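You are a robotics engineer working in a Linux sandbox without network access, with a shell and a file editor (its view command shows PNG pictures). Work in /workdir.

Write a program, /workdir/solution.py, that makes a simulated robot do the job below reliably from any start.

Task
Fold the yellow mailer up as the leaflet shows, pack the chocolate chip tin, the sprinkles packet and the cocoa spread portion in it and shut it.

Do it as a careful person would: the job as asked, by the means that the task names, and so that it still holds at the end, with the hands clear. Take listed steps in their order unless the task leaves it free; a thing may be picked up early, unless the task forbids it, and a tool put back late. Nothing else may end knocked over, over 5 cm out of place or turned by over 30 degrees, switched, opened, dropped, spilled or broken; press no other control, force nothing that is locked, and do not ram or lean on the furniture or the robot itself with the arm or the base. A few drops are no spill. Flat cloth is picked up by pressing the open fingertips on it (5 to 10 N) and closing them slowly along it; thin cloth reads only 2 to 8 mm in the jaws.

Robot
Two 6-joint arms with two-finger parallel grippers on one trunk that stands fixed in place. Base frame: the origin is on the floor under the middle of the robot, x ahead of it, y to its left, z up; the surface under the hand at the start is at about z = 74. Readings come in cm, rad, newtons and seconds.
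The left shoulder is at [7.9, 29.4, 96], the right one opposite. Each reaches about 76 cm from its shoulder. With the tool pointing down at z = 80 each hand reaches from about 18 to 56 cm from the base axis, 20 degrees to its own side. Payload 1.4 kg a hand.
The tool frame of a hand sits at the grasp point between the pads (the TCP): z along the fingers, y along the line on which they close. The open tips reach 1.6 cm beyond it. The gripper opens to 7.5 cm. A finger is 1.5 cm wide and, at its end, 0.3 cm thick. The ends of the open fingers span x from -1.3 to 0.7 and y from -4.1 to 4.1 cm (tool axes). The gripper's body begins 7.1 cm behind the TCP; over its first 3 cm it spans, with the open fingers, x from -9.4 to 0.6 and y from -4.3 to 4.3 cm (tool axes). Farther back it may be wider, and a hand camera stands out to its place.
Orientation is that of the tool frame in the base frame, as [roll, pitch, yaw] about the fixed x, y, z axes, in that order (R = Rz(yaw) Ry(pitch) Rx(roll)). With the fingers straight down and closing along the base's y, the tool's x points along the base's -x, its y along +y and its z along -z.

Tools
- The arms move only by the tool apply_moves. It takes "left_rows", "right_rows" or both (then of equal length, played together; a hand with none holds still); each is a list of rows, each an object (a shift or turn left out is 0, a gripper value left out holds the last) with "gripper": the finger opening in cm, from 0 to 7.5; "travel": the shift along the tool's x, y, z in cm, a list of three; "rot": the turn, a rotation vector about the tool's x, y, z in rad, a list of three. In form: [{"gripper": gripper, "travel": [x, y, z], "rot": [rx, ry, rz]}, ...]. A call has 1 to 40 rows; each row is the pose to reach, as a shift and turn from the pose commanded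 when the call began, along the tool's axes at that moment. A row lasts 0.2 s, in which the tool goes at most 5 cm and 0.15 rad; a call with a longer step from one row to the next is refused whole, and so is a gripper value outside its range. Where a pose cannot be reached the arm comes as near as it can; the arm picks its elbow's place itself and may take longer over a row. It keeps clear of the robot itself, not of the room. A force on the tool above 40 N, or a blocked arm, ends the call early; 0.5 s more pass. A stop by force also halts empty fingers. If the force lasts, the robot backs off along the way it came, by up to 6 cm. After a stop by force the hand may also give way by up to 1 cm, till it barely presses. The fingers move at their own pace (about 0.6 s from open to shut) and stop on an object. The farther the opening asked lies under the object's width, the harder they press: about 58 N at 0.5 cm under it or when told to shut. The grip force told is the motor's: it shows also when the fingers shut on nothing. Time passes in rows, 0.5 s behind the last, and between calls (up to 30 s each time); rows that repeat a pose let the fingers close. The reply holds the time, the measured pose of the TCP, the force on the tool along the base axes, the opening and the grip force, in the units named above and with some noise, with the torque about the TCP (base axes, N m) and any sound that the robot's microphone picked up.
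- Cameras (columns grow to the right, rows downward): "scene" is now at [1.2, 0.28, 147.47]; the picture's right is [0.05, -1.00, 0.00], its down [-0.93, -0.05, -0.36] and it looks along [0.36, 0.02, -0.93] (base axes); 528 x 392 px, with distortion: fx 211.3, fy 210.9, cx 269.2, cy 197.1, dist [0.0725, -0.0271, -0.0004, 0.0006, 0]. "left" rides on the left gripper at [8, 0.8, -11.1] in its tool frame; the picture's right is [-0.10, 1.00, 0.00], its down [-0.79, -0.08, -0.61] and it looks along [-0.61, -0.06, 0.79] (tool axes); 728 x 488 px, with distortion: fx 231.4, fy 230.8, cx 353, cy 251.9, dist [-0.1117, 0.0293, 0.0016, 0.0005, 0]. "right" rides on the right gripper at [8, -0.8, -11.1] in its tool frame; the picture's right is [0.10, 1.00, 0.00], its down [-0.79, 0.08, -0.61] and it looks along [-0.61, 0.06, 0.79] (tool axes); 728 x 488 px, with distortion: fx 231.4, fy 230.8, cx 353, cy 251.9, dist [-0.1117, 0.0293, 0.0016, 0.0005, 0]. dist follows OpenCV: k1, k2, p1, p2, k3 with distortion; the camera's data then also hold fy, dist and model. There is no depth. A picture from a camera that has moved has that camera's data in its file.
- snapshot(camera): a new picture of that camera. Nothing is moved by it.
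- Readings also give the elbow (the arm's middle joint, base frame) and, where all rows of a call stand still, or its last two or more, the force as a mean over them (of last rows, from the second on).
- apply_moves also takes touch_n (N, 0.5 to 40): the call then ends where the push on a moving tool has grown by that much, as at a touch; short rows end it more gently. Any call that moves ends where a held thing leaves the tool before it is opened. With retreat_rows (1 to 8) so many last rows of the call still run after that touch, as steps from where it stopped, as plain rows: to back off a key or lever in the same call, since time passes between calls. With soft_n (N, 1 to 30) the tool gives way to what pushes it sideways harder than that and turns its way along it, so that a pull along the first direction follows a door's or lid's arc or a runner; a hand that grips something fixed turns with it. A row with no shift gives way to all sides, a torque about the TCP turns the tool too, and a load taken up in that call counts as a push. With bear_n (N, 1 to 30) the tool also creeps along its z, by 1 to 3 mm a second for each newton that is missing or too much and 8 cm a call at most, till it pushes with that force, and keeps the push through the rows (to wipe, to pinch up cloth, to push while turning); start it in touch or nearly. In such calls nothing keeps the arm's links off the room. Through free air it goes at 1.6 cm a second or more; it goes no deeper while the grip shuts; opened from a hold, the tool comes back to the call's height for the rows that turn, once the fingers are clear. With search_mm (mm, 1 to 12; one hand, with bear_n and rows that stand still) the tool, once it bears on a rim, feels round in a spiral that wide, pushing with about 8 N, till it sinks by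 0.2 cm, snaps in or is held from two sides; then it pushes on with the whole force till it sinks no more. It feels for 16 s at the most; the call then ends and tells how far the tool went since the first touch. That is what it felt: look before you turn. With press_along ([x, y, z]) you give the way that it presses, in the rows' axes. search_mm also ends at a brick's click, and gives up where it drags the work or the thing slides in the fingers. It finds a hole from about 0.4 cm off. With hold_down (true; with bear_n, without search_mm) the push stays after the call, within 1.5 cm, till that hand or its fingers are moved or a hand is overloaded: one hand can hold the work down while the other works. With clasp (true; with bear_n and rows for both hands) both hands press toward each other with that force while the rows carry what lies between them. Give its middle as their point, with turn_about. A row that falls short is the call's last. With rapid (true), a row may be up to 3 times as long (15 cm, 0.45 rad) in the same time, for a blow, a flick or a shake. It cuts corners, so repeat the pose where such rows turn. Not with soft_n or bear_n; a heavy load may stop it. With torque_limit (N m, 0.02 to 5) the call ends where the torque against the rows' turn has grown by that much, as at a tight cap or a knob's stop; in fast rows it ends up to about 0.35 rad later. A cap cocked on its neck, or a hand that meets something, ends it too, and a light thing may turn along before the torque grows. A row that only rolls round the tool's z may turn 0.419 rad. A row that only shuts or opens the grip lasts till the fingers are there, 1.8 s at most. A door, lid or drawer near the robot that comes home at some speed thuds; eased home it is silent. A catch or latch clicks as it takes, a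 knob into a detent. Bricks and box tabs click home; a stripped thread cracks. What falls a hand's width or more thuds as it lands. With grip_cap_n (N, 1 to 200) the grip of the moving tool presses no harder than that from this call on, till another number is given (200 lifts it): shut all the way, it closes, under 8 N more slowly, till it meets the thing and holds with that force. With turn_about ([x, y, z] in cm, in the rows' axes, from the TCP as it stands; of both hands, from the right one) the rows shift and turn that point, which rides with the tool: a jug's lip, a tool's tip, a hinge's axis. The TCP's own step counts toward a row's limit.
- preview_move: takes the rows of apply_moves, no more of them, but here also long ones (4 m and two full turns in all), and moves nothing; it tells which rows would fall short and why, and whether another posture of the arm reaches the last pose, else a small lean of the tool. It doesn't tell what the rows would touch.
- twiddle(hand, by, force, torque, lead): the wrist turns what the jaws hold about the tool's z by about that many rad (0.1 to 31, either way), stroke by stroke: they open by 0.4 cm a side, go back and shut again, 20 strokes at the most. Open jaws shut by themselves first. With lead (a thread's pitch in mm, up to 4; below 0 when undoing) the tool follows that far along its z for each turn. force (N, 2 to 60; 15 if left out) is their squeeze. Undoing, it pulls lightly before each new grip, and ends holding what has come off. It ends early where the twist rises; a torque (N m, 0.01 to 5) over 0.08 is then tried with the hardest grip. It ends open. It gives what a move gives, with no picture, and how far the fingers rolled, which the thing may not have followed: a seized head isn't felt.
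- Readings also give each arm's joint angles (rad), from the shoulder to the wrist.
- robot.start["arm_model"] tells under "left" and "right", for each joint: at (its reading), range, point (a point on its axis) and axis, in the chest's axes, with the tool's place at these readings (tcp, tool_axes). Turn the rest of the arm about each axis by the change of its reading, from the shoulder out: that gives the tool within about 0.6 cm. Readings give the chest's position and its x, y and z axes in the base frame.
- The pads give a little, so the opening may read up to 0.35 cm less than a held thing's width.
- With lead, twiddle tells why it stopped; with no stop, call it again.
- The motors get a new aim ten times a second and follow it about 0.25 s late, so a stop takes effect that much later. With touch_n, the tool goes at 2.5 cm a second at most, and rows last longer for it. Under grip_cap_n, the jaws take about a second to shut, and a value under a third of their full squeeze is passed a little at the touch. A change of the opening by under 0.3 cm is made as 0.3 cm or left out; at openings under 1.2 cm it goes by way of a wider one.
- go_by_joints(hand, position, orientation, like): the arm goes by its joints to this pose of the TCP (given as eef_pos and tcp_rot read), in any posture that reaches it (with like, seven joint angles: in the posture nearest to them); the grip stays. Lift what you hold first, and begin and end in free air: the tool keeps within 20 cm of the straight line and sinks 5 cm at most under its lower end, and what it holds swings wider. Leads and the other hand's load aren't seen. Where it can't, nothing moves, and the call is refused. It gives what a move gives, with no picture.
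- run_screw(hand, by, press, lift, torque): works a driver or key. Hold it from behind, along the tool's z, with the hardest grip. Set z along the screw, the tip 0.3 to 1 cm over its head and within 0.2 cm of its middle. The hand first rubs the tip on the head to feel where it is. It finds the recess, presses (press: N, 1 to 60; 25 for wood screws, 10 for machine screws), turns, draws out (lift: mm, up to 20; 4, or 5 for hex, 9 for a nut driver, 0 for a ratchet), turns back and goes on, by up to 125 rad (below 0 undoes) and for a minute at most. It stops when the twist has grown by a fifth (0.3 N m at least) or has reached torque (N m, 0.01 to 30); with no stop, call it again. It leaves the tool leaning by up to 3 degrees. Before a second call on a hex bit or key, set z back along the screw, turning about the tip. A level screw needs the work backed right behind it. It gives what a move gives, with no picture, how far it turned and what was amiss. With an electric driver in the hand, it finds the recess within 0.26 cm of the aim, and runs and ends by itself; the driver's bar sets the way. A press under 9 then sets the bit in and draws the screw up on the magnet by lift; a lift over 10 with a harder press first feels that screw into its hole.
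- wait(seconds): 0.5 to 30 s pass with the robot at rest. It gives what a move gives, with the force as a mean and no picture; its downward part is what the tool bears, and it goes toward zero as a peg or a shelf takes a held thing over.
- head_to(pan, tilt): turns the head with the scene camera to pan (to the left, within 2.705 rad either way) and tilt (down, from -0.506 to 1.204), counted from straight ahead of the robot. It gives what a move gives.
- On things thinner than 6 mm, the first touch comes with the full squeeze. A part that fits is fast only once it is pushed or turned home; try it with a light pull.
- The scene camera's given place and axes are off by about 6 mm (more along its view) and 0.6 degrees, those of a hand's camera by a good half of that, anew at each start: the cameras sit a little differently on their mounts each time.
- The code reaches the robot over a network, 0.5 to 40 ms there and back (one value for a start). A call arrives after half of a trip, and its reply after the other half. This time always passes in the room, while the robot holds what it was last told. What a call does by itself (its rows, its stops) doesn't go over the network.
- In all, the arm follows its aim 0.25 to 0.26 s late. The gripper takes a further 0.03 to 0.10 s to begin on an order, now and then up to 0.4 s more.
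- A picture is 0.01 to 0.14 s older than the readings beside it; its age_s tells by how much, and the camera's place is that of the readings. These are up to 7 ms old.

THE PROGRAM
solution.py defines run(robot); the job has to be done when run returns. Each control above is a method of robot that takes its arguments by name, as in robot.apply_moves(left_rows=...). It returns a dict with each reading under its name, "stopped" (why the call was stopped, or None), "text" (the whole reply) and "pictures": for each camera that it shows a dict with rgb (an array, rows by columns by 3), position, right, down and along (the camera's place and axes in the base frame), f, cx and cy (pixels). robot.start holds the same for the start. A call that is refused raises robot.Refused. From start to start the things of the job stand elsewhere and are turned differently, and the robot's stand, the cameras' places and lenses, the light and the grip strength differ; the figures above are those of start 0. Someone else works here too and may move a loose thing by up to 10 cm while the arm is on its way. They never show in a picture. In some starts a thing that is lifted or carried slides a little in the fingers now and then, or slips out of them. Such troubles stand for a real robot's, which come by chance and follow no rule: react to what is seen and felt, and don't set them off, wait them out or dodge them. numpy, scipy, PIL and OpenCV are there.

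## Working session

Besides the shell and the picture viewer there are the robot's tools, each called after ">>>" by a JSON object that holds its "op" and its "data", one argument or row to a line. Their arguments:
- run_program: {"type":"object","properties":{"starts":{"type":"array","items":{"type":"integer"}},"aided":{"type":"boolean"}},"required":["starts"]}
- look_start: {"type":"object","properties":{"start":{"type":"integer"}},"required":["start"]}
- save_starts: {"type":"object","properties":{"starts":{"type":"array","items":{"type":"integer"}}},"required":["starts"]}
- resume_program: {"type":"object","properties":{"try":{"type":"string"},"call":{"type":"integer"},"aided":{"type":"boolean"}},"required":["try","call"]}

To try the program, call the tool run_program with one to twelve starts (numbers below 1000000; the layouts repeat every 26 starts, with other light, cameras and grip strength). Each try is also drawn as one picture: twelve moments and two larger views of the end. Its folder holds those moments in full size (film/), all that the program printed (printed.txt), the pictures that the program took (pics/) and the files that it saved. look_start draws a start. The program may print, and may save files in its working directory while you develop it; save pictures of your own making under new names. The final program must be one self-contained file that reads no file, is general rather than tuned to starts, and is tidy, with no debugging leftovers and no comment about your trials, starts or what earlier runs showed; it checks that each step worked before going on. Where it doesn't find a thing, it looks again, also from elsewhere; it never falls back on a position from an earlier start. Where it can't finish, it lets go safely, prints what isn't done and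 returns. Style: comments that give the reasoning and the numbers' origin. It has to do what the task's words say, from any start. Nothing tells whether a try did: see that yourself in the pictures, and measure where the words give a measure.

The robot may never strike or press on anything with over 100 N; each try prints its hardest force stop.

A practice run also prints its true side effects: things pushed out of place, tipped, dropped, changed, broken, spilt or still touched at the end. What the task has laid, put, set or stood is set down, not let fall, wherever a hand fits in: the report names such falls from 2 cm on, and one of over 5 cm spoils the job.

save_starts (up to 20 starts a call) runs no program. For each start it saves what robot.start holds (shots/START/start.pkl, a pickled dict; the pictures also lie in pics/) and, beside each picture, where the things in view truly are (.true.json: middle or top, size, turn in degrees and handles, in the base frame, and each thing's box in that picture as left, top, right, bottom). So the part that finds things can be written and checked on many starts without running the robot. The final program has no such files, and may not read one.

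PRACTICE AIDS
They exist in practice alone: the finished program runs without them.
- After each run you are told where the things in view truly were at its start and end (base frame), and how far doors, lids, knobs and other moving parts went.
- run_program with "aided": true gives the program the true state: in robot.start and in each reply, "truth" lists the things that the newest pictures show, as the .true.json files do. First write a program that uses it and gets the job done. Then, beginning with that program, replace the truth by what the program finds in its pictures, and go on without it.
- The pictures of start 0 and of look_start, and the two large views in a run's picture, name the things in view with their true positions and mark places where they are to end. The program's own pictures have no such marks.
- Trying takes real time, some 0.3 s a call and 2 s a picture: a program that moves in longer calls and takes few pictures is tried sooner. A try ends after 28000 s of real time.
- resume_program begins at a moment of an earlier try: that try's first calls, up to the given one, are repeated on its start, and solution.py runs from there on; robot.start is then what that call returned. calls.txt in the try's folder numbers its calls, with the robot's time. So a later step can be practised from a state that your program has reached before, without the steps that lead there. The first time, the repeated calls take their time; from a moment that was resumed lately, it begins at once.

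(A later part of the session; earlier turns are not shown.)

```bash
cd /workdir && cat src/a_geometry.py src/c_motion.py
```

```text
import cmath
import math

import cv2
import numpy as np
from scipy.ndimage import map_coordinates
from scipy.spatial.transform import Rotation

# Units are cm, N and degrees; joint angles and rotation vectors are in rad.
TABLE = 74.0
HANDS = ('left', 'right')
EX, EY, EZ = np.eye(3)


class Failed(Exception):
    """A step could not be made to work."""


def vec(*values):
    return np.array(values, float)


def unit(v):
    return v / (np.linalg.norm(v, axis=-1, keepdims=True) + 1e-12)


def rotv(w):
    angle = np.sqrt(w[0] * w[0] + w[1] * w[1] + w[2] * w[2])
    if angle < 1e-12:
        return np.eye(3)
    x, y, z = np.asarray(w) / angle
    k = np.array([[0, -z, y], [z, 0, -x], [-y, x, 0]])
    return np.eye(3) + np.sin(angle) * k + (1 - np.cos(angle)) * k @ k


def logr(rot):
    return Rotation.from_matrix(rot).as_rotvec()


def turn(axis, degrees):
    return rotv(np.radians(degrees) * np.asarray(axis))


def wrap(degrees):
    return (degrees + 180.0) % 360.0 - 180.0


def sind(degrees):
    return np.sin(np.radians(degrees))


def cosd(degrees):
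    return np.cos(np.radians(degrees))


def heading(degrees):
    return vec(cosd(degrees), sind(degrees), 0)


def bearing(v):
    return np.degrees(np.arctan2(v[1], v[0]))


class Kinematics:
    """One arm, as robot.start['arm_model'] gives it."""
    JOINTS = [0, 1, 3, 4, 5, 6]     # the third of the seven readings never moves

    def __init__(self, start, hand):
        model = start['arm_model'][hand]
        origin, axes = np.array(start['chest position']), np.array(start['chest axes'])
        self.zero = np.array(model['at'])[self.JOINTS]
        self.limits = np.array(model['range'])[self.JOINTS]
        self.points = np.array(model['point'])[self.JOINTS] @ axes + origin
        self.axes = unit(np.array(model['axis'])[self.JOINTS] @ axes)
        self.tcp = np.array(model['tcp']) @ axes + origin
        self.tool = Rotation.from_matrix((np.array(model['tool_axes']) @ axes).T).as_matrix()
        # For the closed-form solution: joints 2 to 4 swing in one upright plane, in which points are
        # complex numbers, and the last two axes cross in the wrist.
        up = self.axes[0] * np.sign(self.axes[0][2])
        self.plane = np.array([unit(np.cross(self.axes[1], up)), self.axes[1], up])
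        wrist = self.points[5] + self.axes[5] * ((self.points[4] - self.points[5]) @ self.axes[5])
        self.wrist_in_tool = (wrist - self.tcp) @ self.tool
        self.knots = [complex(*(self.plane @ (p - self.points[0]))[::2])
                      for p in (*self.points[1:4], wrist)]
        self.hand = self.plane @ self.tool
        self.fifth = self.plane @ self.axes[4]

    def chain(self, q):
        """TCP, tool axes, and each joint's point and axis."""
        rot, shift, points, axes = np.eye(3), np.zeros(3), [], []
        for point, axis, angle in zip(self.points, self.axes, q - self.zero):
            points.append(rot @ point + shift)
            axes.append(rot @ axis)
            step = rotv(axis * angle)
            shift = shift + rot @ (point - step @ point)
            rot = rot @ step
        return rot @ self.tcp + shift, rot @ self.tool, np.array(points), np.array(axes)

    def pose(self, q):
        return self.chain(q)[:2]

    def jacobian(self, q):
        p, rot, points, axes = self.chain(q)
        return p, rot, np.vstack([np.cross(axes, p - points).T, axes.T])

    def solve(self, p, rot):
        """Joint angles for a pose, and the room left to the nearest limit (below 0: out of reach)."""
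        x, y, z = self.plane @ (p + rot @ self.wrist_in_tool - self.points[0])
        swing = math.atan2(y, x)
        hand = rotv((0, 0, -swing)) @ self.plane @ rot
        pitch = complex(*hand[::2, 2]) / complex(*self.hand[::2, 2])
        pitch /= abs(pitch) + 1e-12
        shoulder, elbow, cuff, wrist = self.knots
        upper, fore = elbow - shoulder, cuff - elbow
        span = complex(math.hypot(x, y), z) + (cuff - wrist) * pitch - shoulder
        cos = (abs(span) ** 2 - abs(upper) ** 2 - abs(fore) ** 2) / (2 * abs(upper) * abs(fore))
        bend = cmath.rect(1, -math.acos(min(1, max(-1, cos)))) / (fore / upper) * abs(fore / upper)
        lift = cmath.phase(span / (upper + fore * bend))
        fifth = complex(*self.fifth[::2]) * pitch
        across, before = hand[0] * fifth.real + hand[2] * fifth.imag, self.fifth @ self.hand
        q = self.zero + (
            swing * np.sign(self.axes[0][2]), -lift, -cmath.phase(bend),
            lift + cmath.phase(bend) - cmath.phase(pitch),
            (math.asin(min(1, max(-1, hand[1, 2]))) - math.asin(self.hand[1, 2]))
            * np.sign(np.cross(self.fifth, self.hand[:, 2])[1]),
            (math.atan2(before[1], before[0]) - math.atan2(across[1], across[0]))
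            * np.sign(self.axes[5] @ self.tool[:, 2]))
        middle = self.limits.mean(1)
        q = (q - middle + np.pi) % (2 * np.pi) - np.pi + middle
        return q, min((q - self.limits[:, 0]).min(), (self.limits[:, 1] - q).min(), 3 * (0.95 - cos))


# ---------------------------------------------------------------- the mailer
# The blank, measured in rectified hand-camera pictures. Its frame lies in the middle of the floor
# panel: u runs along the length, v toward the lid. Paired panels are keyed by (name, sign of u).
CARD = 0.15
HALF_LENGTH, HALF_DEPTH, HEIGHT = 9.57, 5.6, 6.0


def lay_out_blank():
    """For each panel: its parent, a point of its crease, the way it sticks out, its outline."""
    def both(half):
        return half + [(-u, v) for u, v in half[::-1]]

    panels = {
        'floor': (None, (0, 0), (0, 1), both([(9.57, -5.6), (9.57, 5.6)])),
        'front': ('floor', (0, -5.6), (0, -1), both([(9.35, -11.5), (9.35, -5.6)])),
        'back': ('floor', (0, 5.6), (0, 1), both([(9.35, 5.6), (9.35, 11.6)])),
        'lid': ('back', (0, 11.6), (0, 1), both([(8.75, 11.6), (8.75, 22.57)])),
        'flap': ('lid', (0, 22.57), (0, 1),
                 both([(8.17, 22.57), (8.17, 26.2), (7.6, 27.5), (6.3, 28.08)])),
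< truncated lines 205-253 >
...   for name in HINGES:
            panel = PANELS[name]
            origin, rot = self.frames[panel.parent]
            folded = rot @ turn(panel.axis, angles[name])
            self.frames[name] = (origin + (rot - folded) @ panel.crease, folded)

    def at(self, u, v, z=0.0):
        return self.centre + self.axes @ vec(u, v, z)

    def on(self, name, points):
        """Where points of a panel, given as they lie in the flat blank, now are."""
        origin, rot = self.frames[name]
        return origin + np.asarray(points, float) @ rot.T

    def outline(self, name):
        return self.on(name, PANELS[name].corners)

    def bent(self, angles):
        return Mailer(self.centre, self.axes, {**self.angles, **angles})

    def moved(self, centre, yaw):
        return Mailer(vec(centre[0], centre[1], self.centre[2]), turn(EZ, yaw), self.angles)

    def distance(self, points):
        """From each point to the nearest panel."""
        nearest = np.full(len(points), np.inf)
        for name, panel in PANELS.items():
            origin, rot = self.frames[name]
            local = (points - origin) @ rot
            beside = np.maximum((local @ panel.normals.T - panel.offsets).max(1), 0)
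            nearest = np.minimum(nearest, np.hypot(beside, local[:, 2]))
        return nearest

    def trace(self, eye, targets):
        """The first panel (-1: none) on the ray to each target, and its depth (the target's is 1)."""
        first, depth = np.full(len(targets), -1), np.full(len(targets), np.inf)
        for i, (name, panel) in enumerate(PANELS.items()):
            origin, rot = self.frames[name]
            start, rays = (eye - origin) @ rot, (targets - eye) @ rot
            t = -start[2] / np.where(abs(rays[:, 2]) < 1e-9, 1e-9, rays[:, 2])
            inside = ((start + t[:, None] * rays) @ panel.normals.T <= panel.offsets).all(1)
            hit = inside & (t > 0) & (t < depth)
            first[hit], depth[hit] = i, t[hit]
        return first, depth


# ---------------------------------------------------------------- moving
TIP = vec(0.1, 0, 1.6)      # the end of the shut fingers, in tool axes
OPEN, SHUT = 7.5, 0.0
SIDE = {'left': 1, 'right': -1}
OTHER = {'left': 'right', 'right': 'left'}


def hand_balls(opening):
    """The hand as balls (x, y, z, radius) in tool axes, measured in the cameras' pictures."""
    finger = [(0.1, 0.15, 1.2, 0.5), (-0.3, 0.25, 0.3, 0.8), (-0.6, 0.4, -0.9, 1.1),
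              (-0.7, 0.6, -2.5, 1.2), (-2.7, 0.6, -2.5, 1.1), (-0.7, 1, -4.5, 1.3),
              (-3.2, 1, -4.5, 1.3), (-5.6, 1, -4.7, 1.3)]
    half = max(2.7, opening / 2 + 0.9)
    return np.array([(x, side * (opening / 2 + y), z, r) for x, y, z, r in finger for side in (1, -1)]
                    + [(x, y, -7.5, 1.8) for x in (-0.9, -4.4, -7.8) for y in (-half, 0, half)]
                    + [(-4.4, 0, z, 3) for z in (-11, -14, -17)]
                    + [(2, 0, -12.3, 0.8), (5, 0, -12.3, 0.8), (9, 0, -12.3, 2.1)])


def tool_axes(camera, tilt=0.0, toward=0.0):
    """Fingers leaning `tilt` off straight down, pointing to the heading `toward`, with the camera
    as near as may be to the heading `camera`."""
    z = sind(tilt) * heading(toward) - cosd(tilt) * EZ
    x = unit(heading(camera) - z * (heading(camera) @ z))
    return np.array([x, np.cross(z, x), z]).T


class Aim:
    """A true pose of the tool, given by where one of its points is, and its push on the world."""

    def __init__(self, place, axes, point=TIP, force=(0, 0, 0)):
        self.p, self.axes, self.force = place - axes @ point, axes, np.array(force, float)

    @property
    def tip(self):
        return self.p + self.axes @ TIP

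    def shifted(self, by, force=(0, 0, 0)):
        return Aim(self.tip + by, self.axes, force=force)

    def pushing(self, force):
        return self.shifted(0, force)

    def toward(self, other, t):
        return Aim(self.tip + t * (other.tip - self.tip),
                   self.axes @ rotv(t * logr(self.axes.T @ other.axes)),
                   force=self.force + t * (other.force - self.force))


def stand_by_aim(hand):
    """Up and aside, out of the head camera's view of the work."""
    return Aim(vec(33, 38 * SIDE[hand], 95), tool_axes(180))


class Arms:
    """Moves the hands to true poses. The joints are springs with friction, so each command lies
    beyond its aim by the friction's lag and by the stretch that gives the wanted push."""
    STIFFNESS = vec(80, 80, 80, 10, 10, 10)     # N m per rad, from pressing on the table
    LAG = np.radians([0.3, 0.85, 0.6, 0.5, 0.5, 0.42])      # of a joint behind its last motion

    def __init__(self, robot, tracker):
        self.robot, self.tracker, self.reply = robot, tracker, robot.start
        self.command, self.aim, self.way, self.bias, self.goal = {}, {}, {}, {}, {}
        self.clicks = 0
        for hand in HANDS:
            self.way[hand] = np.zeros(6)
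            self.start_afresh(hand)

    def joints(self, hand):
        return np.array(self.reply[hand + '_joint angles'])[Kinematics.JOINTS]

    def opening(self, hand):
        return self.reply[hand + '_width']

    def actual(self, hand):
        force = self.aim[hand].force if hand in self.aim else np.zeros(3)
        p, rot, _ = self.tracker.tool(hand, self.joints(hand), force)
        return Aim(p, rot, np.zeros(3))

    def start_afresh(self, hand):
        """After a call that ended early, the command is about where the arm is."""
        self.goal[hand], self.bias[hand] = self.joints(hand), np.zeros(6)
        self.command[hand] = self.tracker.kin[hand].pose(self.goal[hand] + self.LAG * self.way[hand])
        self.aim[hand] = self.actual(hand)

    def room(self, hand, aims):
        """The least room to the joints' limits over these aims, in rad."""
        return min(self.tracker.joints_for(hand, aim.p, aim.axes)[1] for aim in aims)

    def balls(self, hand, q, opening):
        """The hand, the wrist's two motors and the forearm as balls in the base frame."""
        kin, balls = self.tracker.kin[hand], hand_balls(opening)
        p, rot, _ = self.tracker.tool(hand, q)
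        _, _, points, axes = kin.chain(q)
        wrist = p + rot @ kin.wrist_in_tool
        back = axes[4] * np.sign((points[3] - wrist) @ axes[4])
        arm = [wrist + 3 * back, wrist + 6.5 * back] + [
            points[3] + t * (points[2] - points[3]) for t in np.arange(0, 0.8, 0.15)]
        return np.r_[p + balls[:, :3] @ rot.T, arm], np.r_[balls[:, 3], [3.3] * len(arm)]

    def clearance(self, hand, q, opening, mailer, other=None):
        """The gap to the mailer, the other arm, the things on the table (none is over 2.5 cm high)
        and the plate that the arms stand on (it reaches to x = 16.3 and z = 86)."""
        points, radii = self.balls(hand, q, opening)
        other = OTHER[hand], self.goal[OTHER[hand]] if other is None else other
        theirs, their_radii = self.balls(*other, self.opening(other[0]))
        gaps = (mailer.distance(points), points[:, 2] - TABLE - 1,
                np.hypot(np.maximum(points[:, 0] - 16.3, 0), np.maximum(points[:, 2] - 86, 0)),
                (np.linalg.norm(points[:, None] - theirs, axis=-1) - their_radii).min(1))
        return (np.min(gaps, 0) - radii).min()

    def command_for(self, hand, aim):
        kin = self.tracker.kin[hand]
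        q, room = self.tracker.joints_for(hand, aim.p, aim.axes, aim.force)
        if room < -0.02:
            raise Failed(f'the {hand} hand cannot reach {aim.tip.round()}')
        self.way[hand] = np.clip(self.way[hand] + (q - self.goal[hand]) / np.radians(0.3), -1, 1)
        self.goal[hand] = q
        _, rot, jac = kin.jacobian(q)
        torque = (jac[:3].T @ aim.force + jac[3:].T @ np.cross(rot @ TIP, aim.force)) / 100
        q = q + torque / self.STIFFNESS + self.LAG * self.way[hand] + self.bias[hand]
        return kin.pose(np.clip(q, kin.limits[:, 0] + 0.01, kin.limits[:, 1] - 0.01))

    def move(self, paths, step=1.5, rest=2, grip=None, **options):
        """Play paths ({hand: aim or list of aims}, lists of one length) at `step` cm a row.
        `grip` gives a hand's opening: one for the whole path, or one for each aim."""
        paths = {hand: path if isinstance(path, list) else [path] for hand, path in paths.items()}
        rows, counts = {hand: [] for hand in paths}, []
        for aims in zip(*paths.values()):
            count = max(max(np.linalg.norm(aim.tip - self.aim[hand].tip) / step,
                            np.linalg.norm(logr(self.aim[hand].axes.T @ aim.axes)) / 0.11,
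                            np.linalg.norm(aim.force - self.aim[hand].force) / 4, 1)
                        for hand, aim in zip(paths, aims))
            count = math.ceil(count - 1e-6)
            counts.append(count)
            for hand, aim in zip(paths, aims):
                rows[hand] += [self.command_for(hand, self.aim[hand].toward(aim, (i + 1) / count))
                               for i in range(count)]
                self.aim[hand] = aim
        for hand in rows:
            rows[hand] += rows[hand][-1:] * rest
        jaws = {hand: np.interp(np.arange(len(rows[hand])) + 1, np.cumsum(counts),
                                np.broadcast_to(opening, len(counts)))
                for hand, opening in (grip or {}).items()}
        self.play(rows, jaws, options)

    def play(self, rows, jaws, options):
        """Send commanded poses, split so that no row and no call is too long."""
        fine, source, last = {hand: [] for hand in rows}, [], dict(self.command)
        for index, poses in enumerate(zip(*rows.values())):
            steps = {hand: (p - last[hand][0], logr(last[hand][1].T @ rot))
                     for hand, (p, rot) in zip(rows, poses)}
            count = max(int(max(np.linalg.norm(d) / 4.8, np.linalg.norm(w) / 0.145)) + 1
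                        for d, w in steps.values())
            source += [index] * count
            for hand, (d, w) in steps.items():
                p, rot = last[hand]
                fine[hand] += [(p + d * t, rot @ rotv(w * t)) for t in np.arange(1, count + 1) / count]
                last[hand] = fine[hand][-1]
        total, done = len(next(iter(fine.values()))), 0
        while done < total:
            # A call's turn is a rotation vector, which must stay short of half a turn.
            count = min(40, total - done)
            while any(np.linalg.norm(logr(self.command[hand][1].T @ rot)) > 2.5
                      for hand in fine for _, rot in fine[hand][done:done + count]):
                count -= 1
            call = {}
            for hand in fine:
                p0, rot0 = self.command[hand]
                call[hand + '_rows'] = [
                    {'travel': ((p - p0) @ rot0).tolist(), 'rot': logr(rot0.T @ rot).tolist(),
                     **({'gripper': float(jaws[hand][index])} if hand in jaws else {})}
                    for (p, rot), index in zip(fine[hand][done:done + count], source[done:])]
                self.command[hand] = fine[hand][done + count - 1]
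            self.reply, done = self.robot.apply_moves(**call, **options), done + count
            text = self.reply['text']
            self.clicks += text.count('click')
            if self.reply['stopped'] or 'out of reach' in text or 'would meet' in text:
                for hand in fine:
                    self.start_afresh(hand)
                raise Failed(self.reply['stopped'] or 'an arm fell short of its path')

    def settle(self, hand, within=0.15):
        """Nudge the joints until the fingertips are this near their aim (in free air)."""
        aim = self.aim[hand]
        for _ in range(4):
            if np.linalg.norm(self.actual(hand).tip - aim.tip) < within:
                break
            self.goal[hand] = self.tracker.joints_for(hand, aim.p, aim.axes, aim.force)[0]
            error = self.goal[hand] - self.joints(hand)
            off = abs(error) > np.radians([0.08, 0.08, 0.08, 0.25, 0.25, 0.5])
            onward = off & (error * self.way[hand] > 0.9 * abs(error))
            self.bias[hand] = np.clip(self.bias[hand] + 0.7 * error * onward, -0.02, 0.02)
            self.way[hand] = np.where(off, np.sign(error), self.way[hand])
            self.move({hand: aim}, rest=1)

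    def route(self, hand, aim, opening, mailer):
        """Joint angles on the way to an aim: straight if that is clear, else over or around."""
        def joints(pose):
            q, room = self.tracker.joints_for(hand, pose.p, pose.axes)
            return q if room > -0.02 else None

        start, end = self.goal[hand], joints(aim)
        if end is None:
            raise Failed(f'the {hand} hand cannot reach {aim.tip.round()}')
        here, aside = self.aim[hand], stand_by_aim(hand)
        middle = Aim(*self.tracker.tool(hand, (start + end) / 2)[:2], np.zeros(3))
        detours = [[]]
        for by in (5, 10, 15):
            for way in (EZ, vec(0, 0.8 * SIDE[hand], 0.6), vec(-0.7, 0, 0.7)):
                out, back = here.shifted(by * way), aim.shifted(by * way)
                detours += [[middle.shifted(by * way)], [out, back], [out, aside, back]]
        enough = min([2.5] + [self.clearance(hand, q, opening, mailer) - 0.3 for q in (start, end)])
        best = (-np.inf, None)
        for detour in detours:
            knots = [start] + [q for q in map(joints, detour) if q is not None] + [end]
            path = [a + (b - a) * t for a, b in zip(knots, knots[1:]) for t in np.linspace(
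                0, 1, math.ceil((abs(b - a) / vec(6, 8, 8, 10, 9, 9)).max() * 88) + 2)[1:]]
            gap = min(self.clearance(hand, q, opening, mailer) for q in path)
            if gap > best[0]:
                best = (gap, path)
            if gap >= enough:
                break
        return best[1]

    def swing(self, targets, grip=None):
        """Go to far aims along lines of the joints, which no joint limit can block."""
        mailer, grip = self.tracker.mailer(), grip or {}
        paths = {hand: self.route(hand, aim, max(self.opening(hand), grip.get(hand, 0)), mailer)
                 for hand, aim in targets.items()}
        count = max(map(len, paths.values()))
        for hand, path in paths.items():
            self.bias[hand] *= 0.5
            paths[hand] = ([Aim(*self.tracker.tool(hand, q)[:2], np.zeros(3)) for q in path[:-1]]
                           + [targets[hand]] * (count - len(path) + 1))
        self.move(paths, step=4.5, grip=grip)

    def set_grip(self, hand, opening, **options):
        self.move({hand: self.aim[hand]}, rest=3, grip={hand: opening}, **options)

    def view(self, camera):
        picture = self.robot.snapshot(camera=camera)['pictures'][camera]
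        if camera == 'scene':
            view = View(camera, picture)
        else:
            view = View(camera, picture, (self.joints(camera), self.aim[camera].force))
            self.tracker.new_posture(camera, self.joints(camera))
        self.tracker.place(view)
        return view
```

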